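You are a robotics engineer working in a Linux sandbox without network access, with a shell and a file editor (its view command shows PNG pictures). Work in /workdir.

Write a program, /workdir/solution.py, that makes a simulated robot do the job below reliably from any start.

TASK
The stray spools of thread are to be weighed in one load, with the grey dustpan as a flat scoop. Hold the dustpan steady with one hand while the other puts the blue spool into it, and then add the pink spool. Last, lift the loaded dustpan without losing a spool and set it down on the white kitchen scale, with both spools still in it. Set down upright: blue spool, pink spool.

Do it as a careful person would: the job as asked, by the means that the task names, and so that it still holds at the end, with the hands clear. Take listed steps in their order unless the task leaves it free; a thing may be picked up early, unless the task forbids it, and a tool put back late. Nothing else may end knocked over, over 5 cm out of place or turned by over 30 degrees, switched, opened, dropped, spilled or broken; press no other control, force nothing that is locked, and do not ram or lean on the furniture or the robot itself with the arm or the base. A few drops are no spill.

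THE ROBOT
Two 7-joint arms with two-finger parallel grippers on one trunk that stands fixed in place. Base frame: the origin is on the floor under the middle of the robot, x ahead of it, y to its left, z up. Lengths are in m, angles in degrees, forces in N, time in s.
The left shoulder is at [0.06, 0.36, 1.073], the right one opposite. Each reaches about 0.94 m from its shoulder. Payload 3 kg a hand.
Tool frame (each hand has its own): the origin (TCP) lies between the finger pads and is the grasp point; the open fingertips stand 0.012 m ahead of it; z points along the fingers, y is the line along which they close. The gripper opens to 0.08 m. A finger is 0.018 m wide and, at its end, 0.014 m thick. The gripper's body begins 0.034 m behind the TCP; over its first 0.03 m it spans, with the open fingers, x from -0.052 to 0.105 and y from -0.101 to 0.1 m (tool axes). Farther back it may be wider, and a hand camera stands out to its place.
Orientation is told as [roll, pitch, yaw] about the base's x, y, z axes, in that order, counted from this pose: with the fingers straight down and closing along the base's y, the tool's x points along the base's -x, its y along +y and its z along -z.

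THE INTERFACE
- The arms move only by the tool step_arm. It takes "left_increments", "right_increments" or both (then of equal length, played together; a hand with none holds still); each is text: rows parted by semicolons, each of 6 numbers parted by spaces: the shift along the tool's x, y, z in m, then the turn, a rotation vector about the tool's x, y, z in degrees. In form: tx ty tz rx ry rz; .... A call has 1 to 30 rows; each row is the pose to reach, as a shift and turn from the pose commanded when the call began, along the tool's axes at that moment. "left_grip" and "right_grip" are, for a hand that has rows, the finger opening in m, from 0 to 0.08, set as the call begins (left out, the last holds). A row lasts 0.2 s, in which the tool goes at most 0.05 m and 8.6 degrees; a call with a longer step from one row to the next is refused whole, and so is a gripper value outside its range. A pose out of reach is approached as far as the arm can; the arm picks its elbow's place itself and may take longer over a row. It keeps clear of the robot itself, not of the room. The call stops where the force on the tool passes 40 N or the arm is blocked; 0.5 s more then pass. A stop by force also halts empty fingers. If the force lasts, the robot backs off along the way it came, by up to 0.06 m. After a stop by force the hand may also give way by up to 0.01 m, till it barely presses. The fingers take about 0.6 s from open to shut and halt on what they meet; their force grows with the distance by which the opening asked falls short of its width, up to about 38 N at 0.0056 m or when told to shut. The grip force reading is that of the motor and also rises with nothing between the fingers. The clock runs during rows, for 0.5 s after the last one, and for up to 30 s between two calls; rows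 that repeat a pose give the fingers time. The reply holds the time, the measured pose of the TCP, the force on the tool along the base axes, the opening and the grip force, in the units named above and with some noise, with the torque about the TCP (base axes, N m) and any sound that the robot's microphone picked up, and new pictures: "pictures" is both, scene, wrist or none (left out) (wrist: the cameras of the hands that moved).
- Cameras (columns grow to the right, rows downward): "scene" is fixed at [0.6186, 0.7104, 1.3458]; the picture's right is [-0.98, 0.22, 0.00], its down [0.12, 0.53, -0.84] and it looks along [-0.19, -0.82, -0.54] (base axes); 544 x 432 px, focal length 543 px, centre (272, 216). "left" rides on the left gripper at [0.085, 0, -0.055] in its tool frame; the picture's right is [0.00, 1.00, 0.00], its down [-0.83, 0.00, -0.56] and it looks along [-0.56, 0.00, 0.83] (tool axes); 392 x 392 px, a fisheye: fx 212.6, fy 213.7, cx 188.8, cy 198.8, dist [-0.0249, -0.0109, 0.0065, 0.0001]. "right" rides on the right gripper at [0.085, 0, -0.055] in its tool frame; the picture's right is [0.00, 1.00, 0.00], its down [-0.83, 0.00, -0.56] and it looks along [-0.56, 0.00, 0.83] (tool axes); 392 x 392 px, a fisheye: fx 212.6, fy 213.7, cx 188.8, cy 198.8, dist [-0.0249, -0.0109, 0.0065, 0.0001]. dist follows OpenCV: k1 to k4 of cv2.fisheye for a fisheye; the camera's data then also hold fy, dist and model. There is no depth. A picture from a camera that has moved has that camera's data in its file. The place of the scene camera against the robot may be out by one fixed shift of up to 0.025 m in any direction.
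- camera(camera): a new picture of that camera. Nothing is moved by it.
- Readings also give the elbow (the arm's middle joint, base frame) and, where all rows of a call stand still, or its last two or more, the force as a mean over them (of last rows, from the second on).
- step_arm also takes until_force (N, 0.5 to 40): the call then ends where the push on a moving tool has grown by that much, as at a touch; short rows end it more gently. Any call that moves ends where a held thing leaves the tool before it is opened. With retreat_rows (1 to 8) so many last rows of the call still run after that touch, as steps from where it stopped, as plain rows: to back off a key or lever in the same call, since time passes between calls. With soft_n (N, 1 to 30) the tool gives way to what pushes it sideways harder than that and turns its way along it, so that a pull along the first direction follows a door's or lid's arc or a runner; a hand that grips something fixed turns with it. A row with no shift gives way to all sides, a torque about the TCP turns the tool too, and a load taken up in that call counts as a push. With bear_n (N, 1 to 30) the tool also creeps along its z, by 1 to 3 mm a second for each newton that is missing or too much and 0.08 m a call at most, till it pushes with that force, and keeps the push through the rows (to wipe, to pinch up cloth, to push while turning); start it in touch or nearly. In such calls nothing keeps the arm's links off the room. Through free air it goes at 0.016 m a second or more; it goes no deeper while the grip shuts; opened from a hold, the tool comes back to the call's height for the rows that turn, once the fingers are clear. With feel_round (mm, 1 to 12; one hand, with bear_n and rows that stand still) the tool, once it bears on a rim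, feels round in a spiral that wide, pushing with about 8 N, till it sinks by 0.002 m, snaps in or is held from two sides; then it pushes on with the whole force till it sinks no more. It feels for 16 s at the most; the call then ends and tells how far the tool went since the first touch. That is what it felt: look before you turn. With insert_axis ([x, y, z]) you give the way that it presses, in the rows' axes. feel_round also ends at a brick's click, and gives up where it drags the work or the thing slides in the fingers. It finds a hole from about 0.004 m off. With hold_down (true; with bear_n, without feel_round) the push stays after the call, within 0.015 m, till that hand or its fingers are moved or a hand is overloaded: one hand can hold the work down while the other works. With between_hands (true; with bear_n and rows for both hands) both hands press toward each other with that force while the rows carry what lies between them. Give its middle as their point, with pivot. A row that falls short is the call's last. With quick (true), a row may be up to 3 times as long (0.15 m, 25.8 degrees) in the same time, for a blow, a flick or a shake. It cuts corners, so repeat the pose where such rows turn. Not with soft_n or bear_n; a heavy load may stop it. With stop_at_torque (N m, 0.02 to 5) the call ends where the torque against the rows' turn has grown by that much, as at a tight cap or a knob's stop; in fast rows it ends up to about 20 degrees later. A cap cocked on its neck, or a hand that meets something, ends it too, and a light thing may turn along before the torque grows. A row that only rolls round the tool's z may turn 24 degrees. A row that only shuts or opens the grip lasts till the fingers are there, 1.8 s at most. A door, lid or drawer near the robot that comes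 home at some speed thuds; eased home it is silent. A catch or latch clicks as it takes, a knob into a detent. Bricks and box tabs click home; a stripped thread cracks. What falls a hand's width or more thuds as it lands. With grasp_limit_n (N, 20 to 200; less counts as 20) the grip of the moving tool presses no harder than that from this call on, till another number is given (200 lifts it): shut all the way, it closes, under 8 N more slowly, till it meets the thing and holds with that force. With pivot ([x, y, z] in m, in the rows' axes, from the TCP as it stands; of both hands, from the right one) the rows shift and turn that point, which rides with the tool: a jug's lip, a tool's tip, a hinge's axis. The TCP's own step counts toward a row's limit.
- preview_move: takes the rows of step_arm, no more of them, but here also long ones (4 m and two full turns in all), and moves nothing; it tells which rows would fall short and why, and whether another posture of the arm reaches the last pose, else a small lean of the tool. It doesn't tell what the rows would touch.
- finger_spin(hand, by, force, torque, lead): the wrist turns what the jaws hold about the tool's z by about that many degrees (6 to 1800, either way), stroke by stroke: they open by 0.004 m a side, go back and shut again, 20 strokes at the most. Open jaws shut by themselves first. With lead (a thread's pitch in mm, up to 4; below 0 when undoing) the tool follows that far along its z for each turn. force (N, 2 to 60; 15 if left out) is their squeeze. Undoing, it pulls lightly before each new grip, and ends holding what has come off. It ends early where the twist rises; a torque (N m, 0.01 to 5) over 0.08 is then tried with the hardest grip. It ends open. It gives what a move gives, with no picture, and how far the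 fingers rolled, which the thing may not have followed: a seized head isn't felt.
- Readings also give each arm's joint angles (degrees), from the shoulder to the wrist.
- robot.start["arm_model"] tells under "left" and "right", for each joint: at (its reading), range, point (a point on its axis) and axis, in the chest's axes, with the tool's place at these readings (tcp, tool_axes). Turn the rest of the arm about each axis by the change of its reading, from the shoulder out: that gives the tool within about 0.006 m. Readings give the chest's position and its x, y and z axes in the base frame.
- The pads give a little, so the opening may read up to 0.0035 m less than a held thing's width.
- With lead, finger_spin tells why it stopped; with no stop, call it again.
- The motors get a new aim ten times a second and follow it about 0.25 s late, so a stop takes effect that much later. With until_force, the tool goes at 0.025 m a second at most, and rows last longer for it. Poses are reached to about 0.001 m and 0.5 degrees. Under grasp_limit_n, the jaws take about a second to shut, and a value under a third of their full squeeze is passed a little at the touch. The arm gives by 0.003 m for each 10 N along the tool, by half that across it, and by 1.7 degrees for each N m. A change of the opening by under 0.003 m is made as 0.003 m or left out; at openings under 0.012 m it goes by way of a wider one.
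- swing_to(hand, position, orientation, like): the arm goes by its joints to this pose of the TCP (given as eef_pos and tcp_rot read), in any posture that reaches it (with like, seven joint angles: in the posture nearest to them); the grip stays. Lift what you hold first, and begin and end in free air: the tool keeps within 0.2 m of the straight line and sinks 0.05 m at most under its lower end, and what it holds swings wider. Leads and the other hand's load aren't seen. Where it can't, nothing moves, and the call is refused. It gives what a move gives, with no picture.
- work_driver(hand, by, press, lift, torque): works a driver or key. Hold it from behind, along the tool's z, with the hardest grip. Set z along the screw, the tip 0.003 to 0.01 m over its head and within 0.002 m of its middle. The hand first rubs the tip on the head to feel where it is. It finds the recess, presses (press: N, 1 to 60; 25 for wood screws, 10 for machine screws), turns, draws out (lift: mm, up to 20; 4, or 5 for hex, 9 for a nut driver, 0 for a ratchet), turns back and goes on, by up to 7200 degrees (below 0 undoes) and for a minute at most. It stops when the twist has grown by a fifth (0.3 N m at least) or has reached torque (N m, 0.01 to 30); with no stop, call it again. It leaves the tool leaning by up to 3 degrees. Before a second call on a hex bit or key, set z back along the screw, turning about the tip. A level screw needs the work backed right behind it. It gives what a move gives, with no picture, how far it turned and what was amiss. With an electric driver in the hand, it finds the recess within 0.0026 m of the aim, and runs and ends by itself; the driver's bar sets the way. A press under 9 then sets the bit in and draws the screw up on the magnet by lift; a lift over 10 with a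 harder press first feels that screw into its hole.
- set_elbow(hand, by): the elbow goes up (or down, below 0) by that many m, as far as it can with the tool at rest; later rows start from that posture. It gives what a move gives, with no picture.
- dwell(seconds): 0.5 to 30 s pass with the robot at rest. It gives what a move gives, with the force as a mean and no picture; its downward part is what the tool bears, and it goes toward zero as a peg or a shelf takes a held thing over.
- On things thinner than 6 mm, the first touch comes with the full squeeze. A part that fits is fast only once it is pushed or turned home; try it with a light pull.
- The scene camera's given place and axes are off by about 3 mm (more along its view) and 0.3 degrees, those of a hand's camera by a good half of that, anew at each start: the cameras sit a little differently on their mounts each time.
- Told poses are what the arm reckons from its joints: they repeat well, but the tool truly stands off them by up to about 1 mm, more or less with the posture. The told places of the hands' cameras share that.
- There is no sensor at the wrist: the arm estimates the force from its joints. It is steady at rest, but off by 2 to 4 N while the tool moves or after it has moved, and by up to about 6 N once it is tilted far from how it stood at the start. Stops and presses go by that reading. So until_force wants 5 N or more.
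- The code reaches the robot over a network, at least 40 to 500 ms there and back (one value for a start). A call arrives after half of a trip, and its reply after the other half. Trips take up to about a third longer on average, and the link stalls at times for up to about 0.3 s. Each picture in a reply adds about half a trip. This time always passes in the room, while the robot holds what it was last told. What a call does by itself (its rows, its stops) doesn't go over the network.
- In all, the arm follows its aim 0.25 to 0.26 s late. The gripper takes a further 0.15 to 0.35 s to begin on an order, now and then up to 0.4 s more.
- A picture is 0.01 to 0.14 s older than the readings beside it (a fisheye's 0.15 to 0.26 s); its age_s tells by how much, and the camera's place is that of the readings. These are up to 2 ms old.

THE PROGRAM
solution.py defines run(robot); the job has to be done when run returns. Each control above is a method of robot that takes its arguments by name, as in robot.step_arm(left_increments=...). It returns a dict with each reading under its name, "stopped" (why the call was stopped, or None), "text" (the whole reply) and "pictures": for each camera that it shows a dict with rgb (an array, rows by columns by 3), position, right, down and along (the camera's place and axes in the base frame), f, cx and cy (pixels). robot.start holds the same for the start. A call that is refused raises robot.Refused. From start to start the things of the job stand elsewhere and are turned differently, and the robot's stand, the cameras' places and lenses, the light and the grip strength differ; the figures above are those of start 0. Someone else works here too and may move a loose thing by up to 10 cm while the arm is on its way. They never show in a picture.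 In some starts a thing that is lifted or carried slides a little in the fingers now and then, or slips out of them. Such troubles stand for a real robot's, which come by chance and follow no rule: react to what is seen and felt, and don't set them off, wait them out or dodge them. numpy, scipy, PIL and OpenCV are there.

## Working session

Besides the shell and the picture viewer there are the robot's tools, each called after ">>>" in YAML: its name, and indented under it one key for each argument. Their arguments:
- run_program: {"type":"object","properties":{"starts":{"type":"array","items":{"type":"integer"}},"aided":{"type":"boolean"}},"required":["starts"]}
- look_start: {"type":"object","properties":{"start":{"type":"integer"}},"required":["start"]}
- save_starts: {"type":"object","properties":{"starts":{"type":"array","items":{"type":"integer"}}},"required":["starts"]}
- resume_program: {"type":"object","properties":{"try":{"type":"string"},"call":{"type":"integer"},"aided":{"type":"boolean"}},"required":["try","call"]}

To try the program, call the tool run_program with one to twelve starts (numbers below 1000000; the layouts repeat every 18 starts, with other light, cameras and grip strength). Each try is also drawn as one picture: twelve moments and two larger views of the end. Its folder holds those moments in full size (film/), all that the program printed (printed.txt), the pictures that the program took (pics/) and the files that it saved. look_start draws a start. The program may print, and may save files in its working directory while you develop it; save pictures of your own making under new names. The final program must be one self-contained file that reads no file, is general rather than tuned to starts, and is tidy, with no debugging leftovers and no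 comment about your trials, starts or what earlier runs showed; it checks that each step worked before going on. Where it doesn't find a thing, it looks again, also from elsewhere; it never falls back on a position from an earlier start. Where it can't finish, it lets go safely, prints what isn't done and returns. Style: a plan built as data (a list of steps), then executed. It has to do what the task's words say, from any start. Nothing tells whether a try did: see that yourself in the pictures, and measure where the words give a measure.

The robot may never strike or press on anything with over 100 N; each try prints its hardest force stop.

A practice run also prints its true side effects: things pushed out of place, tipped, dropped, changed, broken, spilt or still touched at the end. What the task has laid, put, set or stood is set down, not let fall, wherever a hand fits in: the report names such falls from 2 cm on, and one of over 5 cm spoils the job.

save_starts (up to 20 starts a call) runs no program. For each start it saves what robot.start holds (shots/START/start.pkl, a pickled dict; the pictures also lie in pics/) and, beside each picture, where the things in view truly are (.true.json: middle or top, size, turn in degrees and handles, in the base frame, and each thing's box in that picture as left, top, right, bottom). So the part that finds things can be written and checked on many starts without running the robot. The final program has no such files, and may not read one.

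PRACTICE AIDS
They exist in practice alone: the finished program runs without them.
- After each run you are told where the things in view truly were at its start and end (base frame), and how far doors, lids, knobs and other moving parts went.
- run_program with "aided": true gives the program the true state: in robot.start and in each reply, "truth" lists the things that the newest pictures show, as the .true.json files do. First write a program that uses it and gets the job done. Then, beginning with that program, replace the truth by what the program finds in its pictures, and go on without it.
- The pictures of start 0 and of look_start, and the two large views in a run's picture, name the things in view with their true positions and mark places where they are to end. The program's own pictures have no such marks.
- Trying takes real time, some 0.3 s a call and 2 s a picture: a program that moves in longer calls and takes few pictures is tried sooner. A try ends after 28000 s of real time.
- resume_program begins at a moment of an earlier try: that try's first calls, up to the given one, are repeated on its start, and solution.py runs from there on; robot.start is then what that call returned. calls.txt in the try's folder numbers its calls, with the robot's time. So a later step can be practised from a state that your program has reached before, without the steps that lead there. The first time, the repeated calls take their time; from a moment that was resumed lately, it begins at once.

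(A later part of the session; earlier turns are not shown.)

```bash
cd /workdir; cat dev/s1_geom.py dev/s2_see.py
```

```text
"""Load two spools into the dustpan and set the loaded dustpan on the kitchen scale.

A pose is [x, y, z, roll, pitch, yaw] in the base frame, in metres and degrees.
Things are found by fitting the outlines of simple models to the hand cameras' pictures.
"""
import copy
from collections import namedtuple

import cv2
import numpy as np
from scipy.optimize import linprog
from scipy.spatial import ConvexHull
from scipy.spatial.transform import Rotation

TABLE = 0.74


# ---------------------------------------------------------------- geometry

def pose_of(x, y, height=0.0, yaw=0.0, lean=0.0):
    """A pose over the table; a hand with a lean points its fingers ahead."""
    return np.array([x, y, TABLE + height, 0.0, -lean, yaw])


def raised(pose, by):
    return pose + [0, 0, by, 0, 0, 0]


def wrap(angle):
    return (angle + 180.0) % 360.0 - 180.0


def unit(vectors):
    return vectors / (np.linalg.norm(vectors, axis=-1, keepdims=True) + 1e-12)


def distance(a, b):
    return float(np.hypot(a[0] - b[0], a[1] - b[1]))


def axes_of(poses):
    return Rotation.from_euler("xyz", poses[..., 3:], degrees=True).as_matrix()


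def placed(poses, points):
    """Points of a thing in the base frame, for one pose of it or for many."""
    return np.asarray(points) @ np.swapaxes(axes_of(poses), -1, -2) + poses[..., None, :3]


def within(poses, points):
    """Points of the base frame in the frame of a pose, or of each of many."""
    return (np.asarray(points) - (poses[:3] if poses.ndim == 1 else poses[:, None, :3])) @ axes_of(poses)


def combined(pose, offset):
    """The pose that lies at an offset from another, told in that one's frame."""
    offset = np.asarray(offset, float)
    angles = Rotation.from_matrix(axes_of(pose) @ axes_of(offset)).as_euler("xyz", degrees=True)
    return np.concatenate([(axes_of(pose) @ offset[..., :3, None])[..., 0] + pose[..., :3], angles], -1)


def about(offsets, pivot):
    """The same offsets with their turns taken about a pivot."""
    offsets = np.array(offsets, float)
    offsets[:, :3] += pivot - axes_of(offsets) @ np.asarray(pivot, float)
    return offsets


def inverse(pose):
    angles = Rotation.from_matrix(axes_of(pose).T).as_euler("xyz", degrees=True)
    return np.r_[within(pose, np.zeros(3)), angles]


def lattice(*ranges):
    return np.stack(np.meshgrid(*ranges, indexing="ij"), -1).reshape(-1, len(ranges)).astype(float)


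def ring(radius, z, count=20):
    angles = np.linspace(0, 2 * np.pi, count, endpoint=False)
    return np.c_[radius * np.cos(angles), radius * np.sin(angles), np.full(count, z)]


class Solid:
    """A convex part of a thing, with probe points along its edges."""

    def __init__(self, corners, spacing=0.008):
        corners = np.asarray(corners, float)
        hull = ConvexHull(corners)
        normals = hull.equations[:, :3]
        rows = []
        for face, (triangle, neighbours) in enumerate(zip(hull.simplices, hull.neighbors)):
            for opposite, other in enumerate(neighbours):
                if other > face and normals[face] @ normals[other] < 0.99999:
                    a, b = corners[np.delete(triangle, opposite)]
                    count = max(1, round(np.linalg.norm(b - a) / spacing))
                    rows += [(a + (k + 0.5) / count * (b - a), b - a, normals[face], normals[other])
                             for k in range(count)]
        self.points, self.along, self.one_side, self.other_side = np.swapaxes(rows, 0, 1)
        self.faces = np.unique(hull.equations.round(7), axis=0)

    def outline(self, eye):
        """The probe points on the silhouette as seen from eye, and the way out at each."""
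        sight = self.points - eye
        on_edge = (sight * self.one_side).sum(1) * (sight * self.other_side).sum(1) < 0
        out = unit(np.cross(self.along, sight))
        out *= np.sign((out * (self.one_side + self.other_side)).sum(1, keepdims=True))
        return self.points[on_edge], out[on_edge]

    def met_at(self, eye, points):
        """Where the lines from eye through points enter the part: 1 at the point, inf if never."""
        rate = (points - eye) @ self.faces[:, :3].T + 1e-12
        reach = -(self.faces[:, :3] @ eye + self.faces[:, 3]) / rate
        enters = np.where(rate < 0, reach, 0).max(1)
        return np.where(enters < np.where(rate > 0, reach, np.inf).min(1), enters, np.inf)


def silhouette(parts, eye):
    """The outline of several parts together."""
    points, outs = [], []
    for part in parts:
        edge, out = part.outline(eye)
        free = np.ones(len(edge), bool)
        for other in parts:
            if other is not part:
                free &= np.isinf(other.met_at(eye, edge))
        points.append(edge[free])
        outs.append(out[free])
    return np.vstack(points), np.vstack(outs)


# ---------------------------------------------------------------- the things

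# The dustpan's frame lies under the middle of its length, with x toward the lip.
PAN_BACK, PAN_LIP, PAN_SIDE, PAN_WALL, PAN_FLOOR = -0.0425, 0.1695, 0.1215, 0.048, 0.0045
PAN_BODY = Solid([(x, y, z) for y in (-PAN_SIDE, PAN_SIDE) for x, z in (
    (PAN_BACK, 0), (PAN_BACK, PAN_WALL), (0.01, PAN_WALL), (PAN_LIP, 0.002), (PAN_LIP, 0))], 0.012)
PAN_HANDLE = Solid([(x, y, z + 0.044 - 0.083 * (x + 0.04))
                    for x, radius in ((-0.04, 0.0108), (-0.157, 0.0104), (-0.164, 0.008), (-0.168, 0.003))
                    for y, z, _ in ring(radius, 0, 24)], 0.004)
PAN = (PAN_BODY, PAN_HANDLE)
PAN_CORNERS = lattice([PAN_BACK, PAN_LIP], [-PAN_SIDE, PAN_SIDE], [0])
PAN_RIM = np.vstack([[(x, y, z) for x, y, z in PAN_BODY.points if z > 0.003 and (x < -0.04 or abs(y) > 0.12)],
                     PAN_HANDLE.points[::4]])
PAN_BALANCE = (0.025, 0.0, 0.0)

# The spool's frame lies at its middle, with z along its axis.
SPOOL_RADIUS, SPOOL_HALF, THREAD_RADIUS, THREAD_HALF = 0.014, 0.0215, 0.0125, 0.019
SPOOL = tuple(Solid(np.vstack([ring(radius, low), ring(radius, high)]), 0.004) for radius, low, high in (
    (THREAD_RADIUS, -THREAD_HALF, THREAD_HALF),
    (SPOOL_RADIUS, THREAD_HALF, SPOOL_HALF), (SPOOL_RADIUS, -SPOOL_HALF, -THREAD_HALF)))

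# The scale's frame lies under its middle, with x away from the display.
SCALE_HALF, SCALE_TOP = np.array([0.11, 0.10]), 0.018
SCALE_PLATFORM, SCALE_BUTTON = (0.018, 0.0, SCALE_TOP), (-0.082, -0.065, SCALE_TOP + 0.002)
SCALE = (Solid([(x + np.sign(x) * (SCALE_HALF[0] - 0.018), y + np.sign(y) * (SCALE_HALF[1] - 0.018), z)
                for x, y, _ in ring(0.018, 0, 24)[1::2] for z in (0.008, SCALE_TOP)], 0.01),)


def outside_pan(local):
    """How far points, told in the dustpan's frame, lie outside its footprint (below 0: inside)."""
    x, y = local[..., 0], local[..., 1]
    return np.maximum(np.maximum(PAN_BACK - x, x - PAN_LIP), np.abs(y) - PAN_SIDE)


def over_scale(scale, points, margin=0.0):
    return np.all(np.abs(within(scale, points)[..., :2]) < SCALE_HALF - margin, axis=-1)


def lies_level(pan, scale):
    """Whether the dustpan, set down here, would be either clear of the scale or safely on it."""
    clear = outside_pan(within(pan, placed(scale, SCALE[0].points))).min() > 0.01
    return clear or over_scale(scale, placed(pan, PAN_BALANCE)[0], 0.035)


def stands(spool):
    return abs(axes_of(spool)[2, 2]) > 0.8


def heading(vectors):
    return np.degrees(np.arctan2(vectors[..., 1], vectors[..., 0]))


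def resting(pan, scale):
    """The pose in which the dustpan lies at this place: on the table, on the scale, or aslant on both."""
    level = pose_of(pan[0], pan[1], 0.0, pan[5])
    if scale is None:
        return level
    sole = lattice(np.linspace(PAN_BACK, PAN_LIP, 22), np.linspace(-PAN_SIDE, PAN_SIDE, 25), [0])
    ground = SCALE_TOP * over_scale(scale, placed(level, sole))
    height, ahead, aside = linprog([1, *PAN_BALANCE[:2]], A_ub=-np.c_[np.ones(len(sole)), sole[:, :2]],
                                   b_ub=-ground, bounds=(None, None)).x
    return level + [0, 0, height, np.degrees(aside), -np.degrees(ahead), 0]


# ---------------------------------------------------------------- seeing

def ramp(values, low, high):
    return np.clip((values - low) / (high - low), 0.0, 1.0)


# A tone is (red over green, green over blue, brightness, seen); the ratios hold in shadow too.
def wood(tones):
    return ramp(tones[..., 1], 0.12, 0.30)


def blue(tones):
    return ramp(-tones[..., 0] - tones[..., 1], 0.12, 0.32)


def pink(tones):
    return ramp(np.minimum(tones[..., 0], tones[..., 0] - tones[..., 1]), 0.15, 0.33)


def bright(tones):
    return ramp(tones[..., 2], 3.6, 5.2)


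def plain(tones):
    return ramp(tones[..., 2], 3.6, 4.2) * (1 - ramp(np.abs(tones[..., :2]).max(-1), 0.12, 0.26))


def white(tones):
    return ramp(tones[..., 2], 4.3, 4.9) * plain(tones)


THREADS = {"blue": blue, "pink": pink}
TONE_STEPS = np.array([0.25, 0.2, 0.4], np.float32)


class View:
    """A hand camera's picture, with the hand's own parts blanked out."""

    def __init__(self, picture, hand_pose, opening):
        self.eye = np.asarray(picture["position"], float)
        self.axes = np.array([picture["right"], picture["down"], picture["along"]], float)
        self.focal = np.array([picture["f"], picture["fy"]], float)
        self.centre = np.array([picture["cx"], picture["cy"]], float)
        self.lens = np.r_[np.asarray(picture["dist"], float)[::-1], 1.0]
        rgb = np.asarray(picture["rgb"], np.float32)
        red, green, navy = np.moveaxis(np.log(cv2.GaussianBlur(rgb, (0, 0), 0.7) + 6), -1, 0)
        pixels = np.dstack(np.meshgrid(np.arange(rgb.shape[1]), np.arange(rgb.shape[0])))
        self.rays = self._rays(pixels)
        seen = np.linalg.norm(pixels - np.array(rgb.shape[1::-1]) / 2, axis=-1) < 0.54 * rgb.shape[0]
        seen &= ~self._on_hand(hand_pose, opening)
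        self.tones = np.dstack([red - green, green - navy, (red + green + navy) / 3, seen]).astype(np.float32)

    def _rays(self, pixels):
        flat = (pixels - self.centre) / self.focal
        bent = angle = np.linalg.norm(flat, axis=-1, keepdims=True)
        for _ in range(4):
            angle = bent / np.polyval(self.lens, angle ** 2)
        return np.concatenate([unit(flat) * np.sin(angle), np.cos(angle)], -1) @ self.axes

    def _on_hand(self, hand_pose, opening):
        eye, rays = within(hand_pose, self.eye), self.rays @ axes_of(hand_pose)
        covered = rays[..., 2] > -0.34 * rays[..., 0]
        for x in (-0.011, 0.0, 0.011):
            hit = eye + rays * (x - eye[0]) / np.maximum(rays[..., :1], 1e-6)
            aside, behind = np.abs(hit[..., 1]) - opening / 2, hit[..., 2] + 0.015
            covered |= (behind > 0) & (aside > -0.002) & (aside < 0.017 + np.maximum(0, behind - 0.015))
        return covered

    def read(self, points):
        """The tones at which points of the base frame appear."""
        local = ((points - self.eye) @ self.axes.T).astype(np.float32)
        radius = np.hypot(local[..., 0], local[..., 1]) + 1e-9
        angle = np.arctan2(radius, local[..., 2])
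        pixels = local[..., :2] * (angle * np.polyval(self.lens, np.minimum(angle, 1.4) ** 2) / radius)[..., None]
        pixels = (pixels * self.focal + self.centre).astype(np.float32).reshape(-1, points.shape[-2], 2)
        tones = cv2.remap(self.tones, pixels, None, cv2.INTER_LINEAR).reshape(points.shape[:-1] + (4,))
        tones[..., 3] = tones[..., 3] > 0.99
        return tones

    def blanked(self, parts, pose):
        """This view without what a thing at a known pose hides."""
        view = copy.copy(self)
        view.tones = self.tones.copy()
        eye = within(pose, self.eye)
        ahead = eye + self.rays[::2, ::2].reshape(-1, 3) @ axes_of(pose)
        hidden = np.any([np.isfinite(part.met_at(eye, ahead)) for part in parts], axis=0)
        hidden = cv2.dilate(hidden.reshape(self.rays[::2, ::2].shape[:2]).astype(np.uint8), np.ones((5, 5)))
        view.tones[..., 3] *= 1 - cv2.resize(hidden, self.tones.shape[1::-1])
        return view


def share(values, seen):
    """The mean of values over the probes that are seen."""
    return (values * seen).sum(-1) / np.maximum(seen.sum(-1), 1.0)


def edge_probes(view, parts, pose, poses, gap):
    """For each trial pose: the tones just inside and outside the outline, the step between, and what is seen."""
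    eye = within(pose, view.eye)
    points, out = silhouette(parts, eye)
    finest = 1.5 * np.linalg.norm(points - eye, axis=1, keepdims=True) / view.focal[0]
    inner = view.read(placed(poses, points - out * np.maximum(min(gap, 0.008), finest)))
    outer = view.read(placed(poses, points + out * np.maximum(gap, finest)))
    step = np.tanh(np.linalg.norm((inner - outer)[..., :3] / TONE_STEPS, axis=-1)) * (1 - wood(inner))
    return outer, step, inner[..., 3] * outer[..., 3]


def outline_score(parts):
    def score(view, pose, poses, gap):
        _, step, seen = edge_probes(view, parts, pose, poses, gap)
        return ((step - 0.3) * seen).sum(-1)
    return score


def outline_quality(views, parts, pose):
    """How much of a model's outline is met by an edge, and how much of it is in view (1 for all, once)."""
    _, steps, seen = zip(*(edge_probes(view, parts, pose, pose, 0.002) for view in views))
    return float(share(np.hstack(steps), np.hstack(seen))), float(sum(part.mean() for part in seen))


TRIALS = np.vstack([np.zeros(6), np.random.default_rng(0).uniform(-1, 1, (399, 6))])


def fit(views, score, pose, reach, rounds=6, pivot=(0, 0, 0)):
    """The best pose within a reach along and about the thing's own axes, searched from coarse to fine."""
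    for left in range(rounds, 0, -1):
        offsets = about(TRIALS * reach, pivot)
        poses = combined(pose, offsets)
        scores = sum(score(view, pose, poses, max(reach[:3]) / 2.5) for view in views)
        pose = combined(pose, offsets[np.argsort(-scores, kind="stable")[:2 if left > 2 else 8]].mean(0))
        reach = np.multiply(reach, 0.55)
    return pose


# A pattern lists, for a height and a kind of tone, boxes (weight, x from, x to, |y| from, |y| to) in the thing's frame.
PAN_PATTERN = (
    (0.015, wood, ((-1.0, -0.03, 0.16, 0, 0.11), (0.4, -0.03, 0.16, 0.14, 0.16), (0.3, 0.19, 0.21, 0, 0.11))),
    (0.048, wood, ((-0.7, -0.16, -0.07, 0, 0.009), (0.7, -0.16, -0.07, 0.022, 0.045))),
    (0.003, bright, ((-0.7, 0.138, 0.165, 0, 0.1), (0.7, 0.085, 0.12, 0, 0.1))))
SCALE_PATTERN = (
    (SCALE_TOP, white, ((1.0, -0.1, 0.1, 0, 0.09),)),
    (SCALE_TOP, wood, ((0.4, -0.1, 0.1, 0.11, 0.135), (0.2, -0.145, -0.12, 0, 0.09), (0.2, 0.12, 0.145, 0, 0.09))))
MAP_CELL = 0.007
MAP_X, MAP_Y = np.arange(0.05, 1.1, MAP_CELL), np.arange(-0.75, 0.85, MAP_CELL)


def likely_poses(views, pattern, count):
    """The places on the table, and the turns, at which a pattern matches best."""
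    yaws = np.arange(-180, 180, 7.5)
    cells = np.arange(-34, 35) * MAP_CELL
    scores = np.zeros((len(yaws), len(MAP_X), len(MAP_Y)), np.float32)
    for height, kind, boxes in pattern:
        tones = [view.read(lattice(MAP_X, MAP_Y, [TABLE + height]).reshape(len(MAP_X), -1, 3)) for view in views]
        layer = sum((kind(one) - 0.5) * one[..., 3] for one in tones) / np.maximum(1, sum(one[..., 3] for one in tones))
        for score, yaw in zip(scores, yaws):
            x, y, _ = (lattice(cells, cells, [0]) @ axes_of(pose_of(0, 0, 0, yaw))).T
            kernel = np.zeros(len(x), np.float32)
            for weight, x_from, x_to, y_from, y_to in boxes:
                inside = (x >= x_from) & (x <= x_to) & (np.abs(y) >= y_from) & (np.abs(y) <= y_to)
                kernel += weight * inside / inside.sum()
            score += cv2.filter2D(layer, -1, kernel.reshape(len(cells), -1), borderType=cv2.BORDER_CONSTANT)
    found = []
    for _ in range(count):
        turn, i, j = np.unravel_index(scores.argmax(), scores.shape)
        found.append(pose_of(MAP_X[i], MAP_Y[j], 0.0, yaws[turn]))
        scores[np.abs(wrap(yaws - yaws[turn])) < 20, max(i - 6, 0):i + 7, max(j - 6, 0):j + 7] = -9
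    return found


def best_outline(views, parts, guesses, least_seen):
    """The best of the guesses once fitted, or None if no outline is truly there."""
    fits = [fit(views, outline_score(parts), guess, (0.02, 0.02, 0, 0, 0, 7)) for guess in guesses]
    rated = [outline_quality(views, parts, pose) for pose in fits]
    worth = [(quality - 0.3) * seen if quality > 0.55 and seen > least_seen else 0 for quality, seen in rated]
    return fits[int(np.argmax(worth))] if max(worth) > 0 else None


def find_pan(views, scale, last, anywhere):
    """The dustpan, or None; it is sought all over the table, or only as far as it can have been pushed."""
    guesses = likely_poses(views, PAN_PATTERN, 3) + ([] if last is None else [last])
    if not anywhere:
        guesses = [guess for guess in guesses if distance(guess, last) < 0.15 and abs(wrap(guess[5] - last[5])) < 35]
    pose = best_outline(views, PAN, [resting(guess, scale) for guess in guesses], 0.55)
    return None if pose is None else best_outline(views, PAN, [resting(pose, scale)], 0.55)


def find_scale(views, last=None):
    """The scale, or None, turned so that its dark button is where the model has it."""
    if last is not None:
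        pose = best_outline(views, SCALE, [last], 0.2)
        if pose is not None:
            return pose
    pose = best_outline(views, SCALE, likely_poses(views, SCALE_PATTERN, 4), 0.6)
    if pose is None:
        return None

    def button_light(turned):
        tones = np.vstack([view.read(placed(turned, ring(0.006, 0, 8) + SCALE_BUTTON)) for view in views])
        return 1 - share(1 - bright(tones), tones[:, 3])

    return min((pose + [0, 0, 0, 0, 0, turn] for turn in (0, 180)), key=button_light)


def spool_score(thread):
    """Edges on the outline, thread colour on the winding and not beside it, a pale end with a dark hole."""
    side = np.vstack([ring(THREAD_RADIUS, z) for z in np.linspace(-0.017, 0.017, 7)])

    def score(view, pose, poses, gap):
        eye = within(pose, view.eye)
        outer, step, seen = edge_probes(view, SPOOL, pose, poses, gap)
        shown = (unit(side[:, :2]) @ unit(eye[:2]) > 0.4) & np.all([part.met_at(eye, side) > 1 for part in SPOOL[1:]], 0)
        wound = view.read(placed(poses, side[shown] if shown.any() else side))
        end = np.sign(eye[2]) * SPOOL_HALF
        face = view.read(placed(poses, np.vstack([[0, 0, end], ring(0.0085, end, 12)])))
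        hole = ramp(face[..., 1:, 2].mean(-1) - face[..., 0, 2], 0.0, 0.5)
        facing = ramp(abs(unit(eye - [0, 0, end])[2]), 0.15, 0.45)
        flange = facing * (plain(face[..., 1:, :]) * face[..., 1:, 3]).mean(-1) * (0.6 + 0.4 * hole)
        return ((1.5 * step - thread(outer)) * seen).mean(-1) + 1.5 * (thread(wound) * wound[..., 3]).mean(-1) + flange
    return score


def spool_quality(view, thread, pose):
    """From 0 to 1, how well the pixels of thread, flanges and outline agree with a spool at this pose."""
    eye = within(pose, view.eye)
    near = view.rays @ unit(pose[:3] - view.eye) > np.cos(0.036 / np.linalg.norm(eye))
    tones = view.tones[near]
    depths = np.array([part.met_at(eye, eye + view.rays[near] @ axes_of(pose)) for part in SPOOL])
    hit = np.isfinite(depths.min(0))
    wound, seen = hit & (depths.argmin(0) == 0), tones[:, 3]
    _, step, edge_seen = edge_probes(view, SPOOL, pose, pose, 0.0025)
    overlap = (thread(tones) * wound * seen).sum() / max((np.maximum(thread(tones), wound) * seen).sum(), 1.0)
    return overlap * share(plain(tones), seen * (hit & ~wound)) * share(step, edge_seen) * (edge_seen.mean() > 0.8)


def fit_spool(view, thread, guess):
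    reach = (0.02, 0.02, 0, 0, 0, 0) if stands(guess) else (0, 0.02, 0.02, 30, 0, 0)
    pose = fit([view], spool_score(thread), guess, reach)
    return spool_quality(view, thread, pose), pose


def thread_patches(view, thread, floor_under):
    """Where on the table, and over what floor, patches of a thread's colour and a spool's size lie."""
    mask = (thread(view.tones) * view.tones[..., 3] > 0.5).astype(np.uint8)
    count, labels, stats, _ = cv2.connectedComponentsWithStats(mask)
    for label in range(1, count):
        ray = unit(view.rays[labels == label].mean(0))
        if ray[2] > -0.3:
            continue
        floor = floor_under(view.eye + ray * (TABLE + 0.03 - view.eye[2]) / ray[2])
        away = (TABLE + floor + 0.02 - view.eye[2]) / ray[2]
        x, y, _ = view.eye + ray * away
        if 0.4e-4 < stats[label, cv2.CC_STAT_AREA] * (away / view.focal[0]) ** 2 < 16e-4 and 0.1 < x < 1.0 and away < 0.75:
            yield x, y, floor


def find_spool(views, colour, floor_under, is_expected):
    """The spool of this colour, standing or lying, or None; a fainter sight will do where it is expected."""
    thread, best, surest = THREADS[colour], None, 0.0
    for view in views:
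        for x, y, floor in thread_patches(view, thread, floor_under):
            fits = [fit_spool(view, thread, pose_of(x, y, floor + SPOOL_HALF))]
            if fits[0][0] < 0.55:
                fits += [fit_spool(view, thread, pose_of(x, y, floor + SPOOL_RADIUS, yaw, 89.9))
                         for yaw in range(0, 180, 45)]
            quality, pose = max(fits, key=lambda pair: pair[0])
            sure = quality / (0.5 + np.linalg.norm(pose[:3] - view.eye))
            if quality > (0.22 if is_expected(pose) else 0.34) and sure > surest:
                best, surest = pose, sure
    return best
```

```bash
cd /workdir; cat dev/s3_arms.py; cat dev/wrap.py; cat dev/build.sh
```

```text
# ---------------------------------------------------------------- the arms

class Trouble(Exception):
    """Something didn't go as planned; the hands let go and the plan is taken up anew."""


SHOULDERS = {"left": np.array([0.06, 0.36, 1.073]), "right": np.array([0.06, -0.36, 1.073])}
TWIST_MIDDLE = {"left": -45.0, "right": 45.0}
TOOL_AXES = np.diag([-1.0, 1.0, -1.0])
UPPER_ARM, FOREARM, HAND_LENGTH, WRIST_OFFSET = 0.3266, 0.3928, 0.207, 0.088
TRAVEL_HEIGHT, TOUCH_FORCE = 0.16, 8


def wrist(hand, poses):
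    """From the shoulder to the wrist, with the elbow straight above them."""
    up = axes_of(poses)[..., 2]
    point = poses[..., :3] + HAND_LENGTH * up - SHOULDERS[hand]
    return point - WRIST_OFFSET * unit(point - up * (point * up).sum(-1, keepdims=True))


def bearing(hand, places):
    return heading(places[..., :2] - SHOULDERS[hand][:2])


def twist(hand, poses):
    """How far the last joint is from the middle of its range."""
    return wrap(poses[..., 5] - bearing(hand, poses) - TWIST_MIDDLE[hand])


def unwound(hand, pose):
    """The same pose, with its yaw counted so that a straight blend keeps within the last joint's range."""
    return np.r_[pose[:5], bearing(hand, pose) + TWIST_MIDDLE[hand] + twist(hand, pose)]


def strain(hand, poses):
    """Zero for a pose that is easy on the arm, else about how far it is from one."""
    reach = wrist(hand, poses)
    return (np.maximum(0, 0.22 - np.linalg.norm(reach[..., :2], axis=-1))
            + np.maximum(0, np.linalg.norm(reach, axis=-1) - 0.705)
            + np.maximum(0, np.abs(twist(hand, poses)) - 156) * 0.005)


def eased(hand, pose):
    """The nearest place to look from at which the arm is neither folded up nor stretched out."""
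    reach = wrist(hand, pose)[:2]
    length = np.linalg.norm(reach)
    return pose + np.r_[unit(reach) * (np.clip(length, 0.235, 0.65) - length), 0, 0, 0, 0]


def posture(hand, pose):
    """Joint angles for a pose, with the elbow up and the arm in one upright plane."""
    reach = wrist(hand, pose)
    length, side = np.linalg.norm(reach), 1 if hand == "left" else -1

    def corner(a, b, across):
        return np.degrees(np.arccos(np.clip((a * a + b * b - across * across) / (2 * a * b), -1, 1)))

    shoulder = np.degrees(np.arccos(reach[2] / length)) - corner(length, UPPER_ARM, FOREARM) - 14.63
    elbow = 206.76 - corner(UPPER_ARM, FOREARM, length)
    outward = np.degrees(np.arcsin(-axes_of(pose)[:2, 2] @ unit(reach[:2])))
    first, last = -side * heading(reach), side * (unwound(hand, pose)[5] - heading(reach))
    return [float(angle) for angle in (first, shoulder, 0, elbow, 0, 180 - outward - shoulder - elbow, last)]


def rows_text(start, poses):
    """Poses as rows of shift and turn along the tool's axes at the start."""
    axes = axes_of(start) @ TOOL_AXES
    turns = Rotation.from_matrix(axes.T @ axes_of(poses) @ TOOL_AXES).as_rotvec(degrees=True)
    rows = np.c_[(poses[:, :3] - start[:3]) @ axes, turns]
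    return ";".join(" ".join(f"{value:.5f}" for value in row) for row in rows)


class Arms:
    """The robot's controls, in terms of poses."""

    def __init__(self, robot):
        self.robot = robot
        self.readings = robot.start

    def pose(self, hand):
        return unwound(hand, np.r_[self.readings[hand + "_eef_pos"], self.readings[hand + "_tcp_rot"]])

    def opening(self, hand):
        return self.readings[hand + "_opening"]

    def is_at(self, hand, pose, above=0.0):
        """Whether the hand is at a pose, or no more than so far above it."""
        off = self.pose(hand) - unwound(hand, pose)
        return np.hypot(*off[:2]) < 0.005 and -0.005 < off[2] < 0.005 + above and np.abs(off[3:]).max() < 3

    def move(self, hand, target, speed=0.15, **options):
        """Go straight toward a pose, starting and ending gently; tells whether the hand got there."""
        target = unwound(hand, target)
        way = target - self.pose(hand)
        count = 1.35 * max(np.linalg.norm(way[:3]) / (0.2 * speed), np.abs(way[3:]).sum() / min(7.5, 70 * speed)) + 1
        calls = int(np.ceil(count / 28))
        share_of_way = np.linspace(0, 1, int(np.ceil(count / calls)) + 1)[1:]
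        share_of_way = np.r_[0.35 * share_of_way + 0.65 * share_of_way ** 2 * (3 - 2 * share_of_way), 1.0]
        for calls_left in range(calls, 0, -1):
            start = self.pose(hand)
            poses = start + np.outer(share_of_way, (target - start) / calls_left)
            self.readings = self.robot.step_arm(**{hand + "_increments": rows_text(start, poses)}, **options)
            if self.readings["stopped"] or not self.is_at(hand, poses[-1]):
                return False
        return True

    def reach(self, hand, target, speed=0.15):
        if not self.move(hand, target, speed):
            reason = (self.readings["stopped"] or "out of reach").split(";")[0]
            raise Trouble(f"the {hand} hand didn't get to its place ({reason})")

    def feel(self, hand, target, above=0.0):
        """Creep to a pose and stop at a touch; tells whether the hand got there, or so far above it."""
        self.move(hand, target, 0.035, until_force=TOUCH_FORCE)
        return self.is_at(hand, target, above)

    def rise(self, hand):
        pose = self.pose(hand)
        if pose[2] < TABLE + TRAVEL_HEIGHT - 0.01:
            self.move(hand, raised(pose, TABLE + TRAVEL_HEIGHT - pose[2]), 0.1)

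    def travel(self, hand, target):
        """Go up and over to a pose high above the table, arriving in the arm's easiest posture."""
        self.rise(hand)
        try:
            self.readings = self.robot.swing_to(hand=hand, position=target[:3].tolist(),
                                                orientation=wrap(target[3:]).tolist(), like=posture(hand, target))
        except self.robot.Refused:
            self.move(hand, target)

    def grip(self, hand, width):
        self.readings = self.robot.step_arm(**{hand + "_increments": "0 0 0 0 0 0", hand + "_grip": width})

    def wait(self, seconds):
        self.readings = self.robot.dwell(seconds=seconds)

    def look(self, hand):
        return View(self.robot.camera(camera=hand)["pictures"][hand], self.pose(hand), self.opening(hand))


# ---- dev only
import pickle, sys, traceback
_LOG=[]; _TR={}; _OUT=[]; _ST={}
def _note(tr):
    if not tr: return
    tr=tr['things'] if isinstance(tr,dict) else tr
    for t in tr:
        if t['name']=='dustpan' and 'centre' in t: _TR['pan']=t
        if t['name']=='kitchen scale': _TR['scale']=t
    sp=[t for t in tr if t['name']=='thread spool']
    if len(sp)==2: _TR['blue'],_TR['pink']=sp
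    for t in sp if len(sp)==1 and 'blue' in _TR else []:
        _TR[min(('blue','pink'),key=lambda k:np.linalg.norm(np.subtract(_TR[k]['centre'],t['centre'])))]=t
def _stack(): return '/'.join(f.name for f in traceback.extract_stack()[:-2] if f.filename.endswith('solution.py') and f.name[0] not in '_<' and f.name not in('run','call','w'))
class _Robot:
    def __init__(s,r): s.r=r; s.start=r.start; s.Refused=r.Refused; _note(r.start.get('truth')); _ST.update(r.start); s.n=0
    def __getattr__(s,name):
        def call(**kw):
            s.n+=1
            try: r=getattr(s.r,name)(**kw)
            except s.Refused as e: _OUT.append('%d REFUSED %s %s %s'%(s.n,name,_stack(),e)); raise
            if name=='camera':
                _note(r.get('truth')); c=kw['camera']
                _LOG.append(dict(tag=_stack(),n=s.n,cam=c,pic=r['pictures'][c],known=dict(_TR),st={k:v for k,v in _ST.items() if k not in('pictures','truth','arm_model')}))
                _OUT.append('%d LOOK#%d %s %s'%(s.n,len(_LOG)-1,c,_stack()))
            elif name!='preview_move':
                _ST.update(r); h=kw.get('hand') or ('left' if 'left_increments' in kw else 'right')
                ex=[l for l in r['text'].split('\n') if not l.startswith(('left','right','chest','time')) and l.strip()]
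                _OUT.append('%d t=%.1f %s %s %s %s op %.4f F %s q %s %s %s'%(s.n,r['time'],_stack(),h[0],r[h+'_eef_pos'],r[h+'_tcp_rot'],r[h+'_opening'],r[h+'_ft_force'],np.round(r[h+'_joint angles']).astype(int).tolist(),'STOP '+r['stopped'] if r['stopped'] else '',ex or ''))
            return r
        return call
def _spy(name,key):
    f=getattr(Job,name)
    def w(self,*a,**kw):
        p=f(self,*a,**kw); k=key or a[1]; t=_TR.get(k); m=''
        if p is not None and t is not None:
            m='err %.1f %.1f'%tuple(1e3*(p[:2]-t['centre'][:2]))+(' yaw %.1f'%wrap(p[5]-t['yaw']-(90 if k=='scale' else 0)) if key else '')+' tilt %d'%t['tilt']
        q=''
        if p is not None: q=np.round(outline_quality(a[0],PAN if k=='pan' else SCALE,p),2) if key else '%.2f %s'%(max(spool_quality(v,THREADS[k],p) for v in a[0]),'' if stands(p) else 'LYING')
        _OUT.append('   SEE %s %s q %s %s'%(k,None if p is None else p.round(3).tolist(),q,m)); return p
    setattr(Job,name,w)
_spy('see_pan','pan'); _spy('see_scale','scale'); _spy('see_spool',None)
def _tell(name):
    f=getattr(Job,name)
    def w(self,*a):
        v=f(self,*a); _OUT.append('   %s %s %s'%(name.upper(),np.round(np.hstack(v) if isinstance(v,tuple) else v,3 if isinstance(v,tuple) else 4).tolist(),(_TR['pan']['centre'],_TR['pan']['tilt']) if name=='sag' and 'pan' in _TR else '')); return v
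    setattr(Job,name,w)
for _n in('sag','scale_goal','turn_goal','loading_move','righting_move'): _tell(_n)
_print=print
def print(*a): _OUT.append('PRINT '+' '.join(map(str,a))); _print(*a)
_run=run
def run(robot):
    try: _run(_Robot(robot))
    finally: pickle.dump(_LOG,open('log.pkl','wb')); open('trace.txt','w').write('\n'.join(_OUT)+'\n')
#!/bin/bash
cd /workdir; cat dev/s1_geom.py dev/s2_see.py dev/s3_arms.py dev/s4_job.py > dev/final.py
if [ "$1" = final ]; then cp dev/final.py solution.py; else cat dev/final.py $2 dev/wrap.py > solution.py; fi
python -c "import ast;ast.parse(open('solution.py').read())"; wc -l solution.py
```

```bash
cd /workdir; sed -n 1,420p dev/s4_job.py
```

```text
# ---------------------------------------------------------------- grips and room for them

HOLDER, LOADER = "left", "right"
PAN_OPENING, WIDE, NARROW = 0.05, 0.056, 0.042
# The steadying grip is far back on the handle, which leaves room for the other hand. The lifting
# grip is deep and has the fingers against the back wall, which keeps the dustpan from drooping.
STEADY_GRIP = np.array([-0.14, 0, 0.05, 0, 0, 0])
LIFT_GRIP = np.array([-0.0545, 0, 0.033, 0, -3, 0])
HANDLE_ROOT = (-0.052, 0.0, 0.045)
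PAN_CLEARANCE, MOST_SAG, CARRY_STRIDE = 0.025, 0.016, 0.035
SPOOL_GRIP_HEIGHT, LYING_GRIP_HEIGHT = 0.024, 0.017
SPOTS = ((0.065, 0.04), (0.065, -0.04), (0.065, 0.06), (0.065, -0.06), (0.065, 0.015), (0.065, -0.015))
# A lying spool is taken at one lean and set down at the other, which leaves it all but upright.
TAKE_LEAN, STAND_LEAN = 25, -52
STANDING_PLACES = lattice(np.arange(0.32, 0.53, 0.04), np.arange(-0.25, 0.06, 0.05))

LOOKOUTS = (("left", pose_of(0.42, 0.25, 0.34)), ("right", pose_of(0.42, -0.18, 0.34)),
            ("right", pose_of(0.48, -0.22, 0.22, 170)), ("right", pose_of(0.40, -0.36, 0.22, 70)),
            ("left", pose_of(0.42, 0.30, 0.22, -90)), ("right", pose_of(0.55, 0.0, 0.22, 180)),
            ("right", pose_of(0.58, -0.22, 0.26)), ("left", pose_of(0.58, 0.15, 0.26, -20)),
            ("left", pose_of(0.50, 0.45, 0.26)), ("right", pose_of(0.40, 0.10, 0.20, 90)))
PARKED = {"left": pose_of(0.42, 0.48, 0.30), "right": pose_of(0.40, -0.40, 0.28, 35)}

SpoolMove = namedtuple("SpoolMove", "cost take opening put")


def clearance(poses, points, opening, hanging=0.012):
    """For each pose of a hand, the least distance to the points from it and from what hangs so far under its TCP."""
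    # Fingers, links, body and camera, as boxes (x from, x to, half width, lowest z) that go on upward.
    boxes = ((-0.014, 0.014, opening / 2 + 0.016, -hanging), (-0.014, 0.014, opening / 2 + 0.035, 0.008),
             (-0.05, 0.052, 0.1, 0.034), (-0.105, -0.05, 0.04, 0.036))
    x, y, z = np.moveaxis(within(poses, points), -1, 0)
    gaps = [np.linalg.norm(np.maximum(0, [np.maximum(x_from - x, x - x_to), np.abs(y) - half, low - z]), axis=0)
            for x_from, x_to, half, low in boxes]
    return np.min(gaps, axis=(0, -1))


def lack(values, wanted):
    return np.maximum(0, wanted - values)


def steady_pose(pan):
    """The holding hand on the handle, leaning away from the other hand as far as is easy on its arm."""
    poses = [combined(pan, STEADY_GRIP - [0, 0, 0, 0, lean, 0]) for lean in (15, 8, 0)]
    return min(poses, key=lambda pose: strain(HOLDER, pose))


def lift_pose(pan, back=0.0):
    return combined(pan, LIFT_GRIP - [back, 0, 0, 0, 0, 0])


def pan_lookout(pan):
    """Where the loading hand looks into the dustpan from over the lip."""
    return eased(LOADER, combined(resting(pan, None), [0.135, 0, 0.18, 0, 0, 180]))


def spool_lookout(take):
    """Where the loading hand sees a spool aslant before it takes it in this pose."""
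    return eased(LOADER, combined(pose_of(take[0], take[1], TRAVEL_HEIGHT, take[5]), [-0.06, 0, 0, 0, take[4] / 2, 0]))


def awkwardness(pan):
    """Zero if one hand can hold the dustpan where it lies while the other comes in over its lip."""
    loading = combined(pan, [SPOTS[0][0], 0, 0.03, 0, 0, 180])
    return (strain(HOLDER, steady_pose(pan)) + strain(HOLDER, lift_pose(pan)) + strain(LOADER, loading)
            + max(0.0, abs(wrap(pan[5] + 90)) - 45) * 0.005)


def blend(hand, start, end, count):
    """Poses of the dustpan on its way, turning in the direction that the holding hand can follow."""
    turn = unwound(hand, lift_pose(end))[5] - unwound(hand, lift_pose(start))[5]
    return np.linspace(start, np.r_[end[:5], start[5] + turn], count)


# ---------------------------------------------------------------- the job

class Job:
    """What is known of the things, and the acts that the plan is made of."""

    def __init__(self, robot):
        self.arms = Arms(robot)
        self.pan = self.pan_as_found = self.pan_in_hand = self.scale = None
        self.spools = dict.fromkeys(THREADS)
        self.overview = []
        self.held = dict.fromkeys(SHOULDERS)
        self.set_down = set()

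    # What holds, as last seen

    def upright(self, colour):
        return stands(self.spools[colour])

    def in_pan(self, colour):
        local = within(self.pan, self.spools[colour][:3])
        return colour in self.set_down and self.upright(colour) and outside_pan(local) < -0.005 and local[0] < 0.125

    def loaded(self):
        return all(self.in_pan(colour) for colour in THREADS)

    def ready_to_load(self):
        return self.loaded() or awkwardness(self.pan) < 0.045

    def steadied(self):
        return self.loaded() or self.holds(HOLDER)

    def weighed(self):
        off = within(self.scale, placed(self.pan, PAN_BALANCE)[0]) - SCALE_PLATFORM
        button = outside_pan(within(self.pan, placed(self.scale, SCALE_BUTTON)[0]))
        return "dustpan" in self.set_down and np.all(np.abs(off[:2]) < (0.05, 0.06)) and button > 0.01 and self.loaded()

    def holds(self, hand):
        return self.held[hand] is not None and self.arms.opening(hand) > 0.01

    # Looking

    def floor_under(self, point):
        if self.pan is not None and outside_pan(within(self.pan, point)) < 0:
            return placed(self.pan, [*within(self.pan, point)[:2], PAN_FLOOR])[0, 2] - TABLE
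        return SCALE_TOP if self.scale is not None and over_scale(self.scale, point) else 0.0

    def see_pan(self, views, anywhere=False):
        pose = find_pan(views, self.scale, self.pan, anywhere)
        if pose is not None:
            self.pan = pose
        return pose

    def see_scale(self, views):
        pose = find_scale([view if self.pan is None else view.blanked(PAN, self.pan) for view in views], self.scale)
        if pose is not None:
            self.scale = pose
        return pose

    def see_spool(self, views, colour, anywhere_in_pan=False):
        last = self.spools[colour]

        def is_expected(pose):
            return (last is not None and distance(pose, last) < 0.015 and stands(pose) == stands(last)
                    or anywhere_in_pan and self.pan is not None and outside_pan(within(self.pan, pose[:3])) < 0)

        pose = find_spool(views, colour, self.floor_under, is_expected)
        if pose is not None:
            self.spools[colour] = pose
        return pose

    def look_from(self, hand, lookout):
        """Take a picture from a place, after getting the other hand out of the way if it is free."""
        for other in SHOULDERS:
            if other != hand and not self.holds(other) and distance(self.arms.pose(other), lookout) < 0.3:
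                self.arms.travel(other, PARKED[other])
        self.arms.travel(hand, lookout)
        return [self.arms.look(hand)]

    def lookouts(self):
        yield from LOOKOUTS[:2]
        if self.set_down:
            yield LOADER, pan_lookout(self.pan)
        yield from LOOKOUTS[2:]

    def survey(self):
        """Look over the table, from more places while anything is missing."""
        self.overview = []
        for hand, lookout in self.lookouts():
            self.overview += self.look_from(hand, lookout)
            if len(self.overview) < 2:
                continue
            found = {"dustpan": self.see_pan(self.overview, anywhere=True)}
            self.see_scale(self.overview)
            found["scale"] = self.scale
            for colour in THREADS:
                found[colour + " spool"] = self.see_spool(self.overview, colour, len(self.overview) > 4)
            missing = [name for name, pose in found.items() if pose is None]
            if not missing:
                self.pan_as_found = self.pan if self.pan_as_found is None else self.pan_as_found
                return
        raise Trouble("not found: " + ", ".join(missing))

    def check_pan(self, lookout):
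        """See the dustpan, and each spool that has been put into it, from a place."""
        views = self.look_from(LOADER, lookout)
        if self.see_pan(views) is None:
            raise Trouble("the dustpan isn't seen where it should be")
        for colour in THREADS:
            if colour in self.set_down and self.see_spool(views, colour) is None:
                raise Trouble(f"the {colour} spool isn't seen in the dustpan")

    def approach(self, hand, poses_for, see):
        """Bring the hand close over a thing until two looks in a row show it at rest under the hand."""
        for _ in range(4):
            see(self.look_from(hand, poses_for()[0]))
            lookout, close, expected = poses_for()
            if abs(unwound(hand, close)[5] - self.arms.pose(hand)[5]) > 30:
                self.arms.travel(hand, lookout)
            self.arms.reach(hand, close)
            first = see([self.arms.look(hand)])
            self.arms.wait(0.5)
            second = see([self.arms.look(hand)])
            if first is not None and second is not None:
                if distance(first, second) < 0.004 and distance(expected, second) < 0.01:
                    return
        raise Trouble(f"the {hand} hand lost sight of what it was going for")

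    def bare_table(self, poses, points):
        """For each pose, the share of these points of it that have been seen to lie over bare table."""
        below = placed(poses, points) * [1, 1, 0] + [0, 0, TABLE]
        tones = np.array([view.read(below) for view in self.overview])
        return (wood(tones) * tones[..., 3]).max(0).mean(-1)

    # Gripping and letting go

    def close_on(self, hand, name):
        self.held[hand] = name
        self.set_down.discard(name)
        self.arms.grip(hand, 0.0)
        self.check_hold(hand)

    def check_hold(self, hand):
        if not self.holds(hand):
            raise Trouble(f"the {hand} hand is empty but should hold the " + (
                "dustpan" if self.held[hand] == "dustpan" else f"{self.held[hand]} spool"))

    def release(self, hand, opening):
        self.arms.grip(hand, opening)
        self.held[hand] = None

    def let_go(self):
        """Set down whatever is held, open the hands and take them away."""
        for hand in (LOADER, HOLDER):
            pose = self.arms.pose(hand)
            if self.holds(hand):
                if self.held[hand] != "dustpan":
                    self.arms.feel(hand, raised(pose, TABLE + LYING_GRIP_HEIGHT - pose[2]))
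                elif self.pan_in_hand is not None:
                    self.arms.feel(hand, lift_pose(resting(self.pan, self.scale)))
                self.release(hand, self.arms.opening(hand) + 0.026)
            self.arms.rise(hand)
            self.release(hand, WIDE)
            self.arms.travel(hand, PARKED[hand])
        self.pan_in_hand = None

    # The dustpan

    def straddle_handle(self, hand, grip_pose):
        """Bring the open fingers down on both sides of the handle."""
        def poses_for():
            lookout = eased(hand, combined(resting(self.pan, None), [-0.05, 0, 0.23, 0, 0, 0]))
            return lookout, raised(grip_pose(self.pan), 0.07), self.pan

        self.arms.grip(hand, PAN_OPENING)
        self.approach(hand, poses_for, self.see_pan)
        if not self.arms.feel(hand, grip_pose(self.pan)):
            raise Trouble(f"the {hand} hand met something on its way down to the handle")

    def hold_pan(self):
        self.straddle_handle(HOLDER, steady_pose)
        self.close_on(HOLDER, "dustpan")
        self.check_pan(pan_lookout(self.pan))

    def grip_to_lift(self, hand):
        """With the fingers about the handle: slide them up to the back wall, shut them and note how the dustpan sits."""
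        self.release(hand, PAN_OPENING)
        self.pan_in_hand = None
        if not all(self.arms.feel(hand, lift_pose(self.pan, back)) for back in (0.013, -0.004)):
            raise Trouble(f"the {hand} hand met something along the handle")
        self.close_on(hand, "dustpan")
        hand_pose, views = self.arms.pose(hand), [self.arms.look(hand)]
        self.carried_to(combined(hand_pose, inverse(LIFT_GRIP)))
        seen = fit(views, outline_score(PAN), self.pan, (0.006, 0.006, 0.005, 3, 3, 3), 8, HANDLE_ROOT)
        if outline_quality(views, PAN, seen)[0] < 0.7:
            raise Trouble("the dustpan doesn't sit in the hand as it should")
        self.pan_in_hand = combined(inverse(hand_pose), seen)

    def sag(self, hand):
        """How far the dustpan's lowest corner has sunk in the hand since it was gripped."""
        gripped, views = combined(self.arms.pose(hand), self.pan_in_hand), [self.arms.look(hand)]
        slides = [(0, 0, -down, 0, droop, 0) for down, droop in ((0, 0), (0, 5), (0, 10), (0.009, 2), (0.018, 2))]
        fits = [fit(views, outline_score(PAN), guess, (0.001, 0.001, 0.005, 1.5, 2.5, 0.5), pivot=HANDLE_ROOT)
                for guess in combined(gripped, about(slides, HANDLE_ROOT))]
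        seen = max(fits, key=lambda pose: outline_score(PAN)(views[0], pose, pose, 0.001))
        if outline_quality(views, PAN, seen)[0] < 0.5:
            return np.inf
        return (placed(gripped, PAN_CORNERS) - placed(seen, PAN_CORNERS))[:, 2].max()

    def carried_to(self, pose):
        """Note that the dustpan, with what stands in it, has been moved."""
        for colour in filter(self.in_pan, THREADS):
            self.spools[colour] = combined(pose, combined(inverse(self.pan), self.spools[colour]))
        self.pan = pose

    def carry(self, hand, pose, speed):
        arrived = self.arms.move(hand, lift_pose(pose), speed)
        self.carried_to(combined(self.arms.pose(hand), inverse(LIFT_GRIP)))
        self.check_hold(hand)
        return arrived

    def fly_pan(self, hand, goal):
        """Lift the dustpan and carry it in short strides, over the goal or, if it slides, over a level place."""
        height = max(goal[2], self.pan[2]) - TABLE + PAN_CLEARANCE
        start, end = (pose_of(pose[0], pose[1], height, pose[5]) for pose in (self.pan, goal))
        corners = placed(blend(hand, start, end, 20), PAN_CORNERS)
        length = np.linalg.norm(np.diff(corners, axis=0), axis=-1).max(1).sum()
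        way = blend(hand, start, end, int(np.ceil(length / CARRY_STRIDE)) + 1)
        for stride, pose in enumerate(way):
            free = self.carry(hand, pose, 0.06 if stride else 0.03)
            if free and self.sag(hand) < MOST_SAG:
                continue
            level = [k for k in range(len(way) if free else stride) if lies_level(way[k], self.scale)]
            nearest = min(level, key=lambda k: abs(k - stride), default=stride)
            if nearest != stride:
                for refuge in (self.pan, way[nearest]):
                    self.carry(hand, raised(refuge, 0.012), 0.05)
            if not free:
                raise Trouble(f"the {hand} hand is hindered in carrying the dustpan")
            return nearest == len(way) - 1
        return True

    def move_pan(self, hand, goal_for):
        """Carry the dustpan to a goal; if it slides in the fingers, set it down and grip it anew."""
        if not self.holds(hand):
            self.straddle_handle(hand, lambda pan: lift_pose(pan, 0.013))
        for _ in range(6):
            self.grip_to_lift(hand)
            arrived = self.fly_pan(hand, goal_for())
            self.carried_to(resting(self.pan, self.scale))
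            landed = self.arms.feel(hand, lift_pose(self.pan), above=0.03)
            self.check_hold(hand)
            self.pan_in_hand = None
            if not landed:
                raise Trouble("the dustpan came down on something")
            if arrived:
                self.release(hand, PAN_OPENING)
                self.arms.move(hand, combined(self.arms.pose(hand), [-0.013, 0, 0.001, 0, 0, 0]), 0.04)
                self.arms.travel(hand, PARKED[hand])
                return
            print("The dustpan slid in the fingers; gripping it anew.")
        raise Trouble("the dustpan keeps sliding")

    def turn_goal(self, hand):
        """A place with room for the dustpan, near where it was found, at which it can be loaded."""
        strays = [spool[:3] for spool in self.spools.values() if outside_pan(within(self.pan, spool[:3])) > 0]
        edges, home = placed(self.scale, SCALE[0].points), self.pan_as_found

        def cost(goal):
            gaps = np.min([outside_pan(within(blend(hand, self.pan, goal, 15), spool))[:, 0] for spool in strays]
                          + [np.ones(15)], axis=0)
            return (distance(goal, home) + 5 * awkwardness(goal) + 10 * strain(hand, lift_pose(goal))
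                    + 10 * lack(gaps.min(), 0.035) + 3 * lack(gaps[-1], 0.07)
                    + 10 * lack(outside_pan(within(goal, edges)).min(), 0.02))

        shifts = lattice(np.arange(0, 0.11, 0.025), np.arange(-0.1, 0.11, 0.04), np.arange(-90, -45, 8))
        return min((pose_of(home[0] + dx, home[1] + dy, 0.0, yaw) for dx, dy, yaw in shifts), key=cost)

    def turn_pan(self):
        hand = min((HOLDER, LOADER), key=lambda hand: strain(hand, lift_pose(self.pan)) + 0.02 * (hand == LOADER))
        for other in SHOULDERS:
            if other != hand:
                self.arms.travel(other, PARKED[other])
        self.move_pan(hand, lambda: self.turn_goal(hand))
        self.survey()

    def scale_goal(self):
        """The dustpan well on the platform, off the button, with little overhang and within the arm's reach."""
        dx, dy, yaw = lattice(np.arange(-0.04, 0.041, 0.005), np.arange(-0.05, 0.051, 0.005), np.arange(-180, 180, 5)).T
        middles = np.c_[placed(self.scale, SCALE_PLATFORM) + np.c_[dx, dy, 0 * dx], 0 * dx, 0 * dx, yaw]
        goals = combined(middles, np.r_[np.negative(PAN_BALANCE), 0, 0, 0])
        button = outside_pan(within(goals, placed(self.scale, SCALE_BUTTON)))[:, 0]
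        overhang = (np.abs(within(self.scale, placed(goals, PAN_CORNERS))[..., :2]) - SCALE_HALF).max((1, 2))
        cost = (np.hypot(dx, dy) + 0.0001 * np.abs(wrap(yaw - self.pan[5])) + 5 * lack(button, 0.024)
                + 2 * lack(0.095, overhang) + 10 * strain(HOLDER, lift_pose(goals)))
        return goals[cost.argmin()]

    def weigh(self):
        x, y, _ = placed(self.scale, SCALE_PLATFORM)[0]
        lookout = eased(LOADER, pose_of(x - 0.09, y, 0.26))
        uncovered = outside_pan(within(self.pan, self.scale[:3])) > 0.1
        if self.see_scale(self.look_from(LOADER, lookout)) is None and uncovered:
            self.scale = None
            raise Trouble("the scale isn't where it was")
        self.arms.travel(LOADER, PARKED[LOADER])
        self.move_pan(HOLDER, self.scale_goal)
        self.set_down.add("dustpan")
        self.check_pan(lookout)
        self.see_scale([self.arms.look(LOADER)])

    # The spools

    def obstacles(self, colour):
        """Points on everything known that the hand must not touch while it handles this spool."""
        others = [placed(pose, SPOOL[0].points[::4]) for other, pose in self.spools.items() if other != colour]
        return np.vstack([placed(self.pan, PAN_RIM), placed(self.scale, SCALE[0].points), *others])

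    def easiest(self, colour, poses, opening, cost=0.0):
        """Of some poses for the loading hand, the one with most ease and room, and what it costs."""
        poses = np.array(poses)
        room = clearance(poses, self.obstacles(colour), opening)
        cost = cost + 10 * strain(LOADER, poses) + 10 * lack(room, 0.012)
        return cost.min(), poses[cost.argmin()]

    def loading_move(self, colour):
        """The easiest way, at one lean, to take a standing spool up and to stand it in the dustpan."""
        spool, holder, moves = self.spools[colour], placed(self.arms.pose(HOLDER), [0, 0, 0.12]), []
        rim = [(-0.125, -0.04, 0), (-0.125, 0.04, 0), (0, -0.12, 0), (0, 0.12, 0)]
        for lean in (0, 10, 20):
            puts = combined(self.pan, [(x, y, PAN_FLOOR + SPOOL_GRIP_HEIGHT, 0, -lean, 180) for x, y in SPOTS])
            apart = np.linalg.norm(placed(puts, [0, 0, 0.12])[:, 0] - holder, axis=1)
            put_cost, put = self.easiest(colour, puts, NARROW, 2 * lack(apart, 0.215) + 0.001 * np.arange(len(puts)))
            takes = lattice(*np.c_[raised(spool, SPOOL_GRIP_HEIGHT - SPOOL_HALF)[:3]], [0], [-lean], range(0, 360, 10))
            costs = 0.0001 * np.abs(twist(LOADER, takes) - twist(LOADER, put)) - 0.03 * self.bare_table(takes, rim)
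            for opening, extra in ((WIDE, 0.0), (NARROW, 0.04)):
                take_cost, take = self.easiest(colour, takes, opening, costs)
                moves.append(SpoolMove(put_cost + take_cost + extra + 0.002 * lean, take, opening, put))
        return min(moves, key=lambda move: move.cost)

    def righting_move(self, colour):
        """The easiest way to stand a lying spool on the table or, where there's no room to lean, to lay it there."""
        spool, moves = self.spools[colour], []
        puts = np.array([pose_of(*place, SPOOL_HALF, bearing(LOADER, place), STAND_LEAN) for place in STANDING_PLACES])
        around = np.vstack([ring(0.06, 0, 8), ring(0.11, 0.06, 8)])
        nearest = np.linalg.norm(self.obstacles(colour)[:, None, :2] - STANDING_PLACES, axis=-1).min(0)
```

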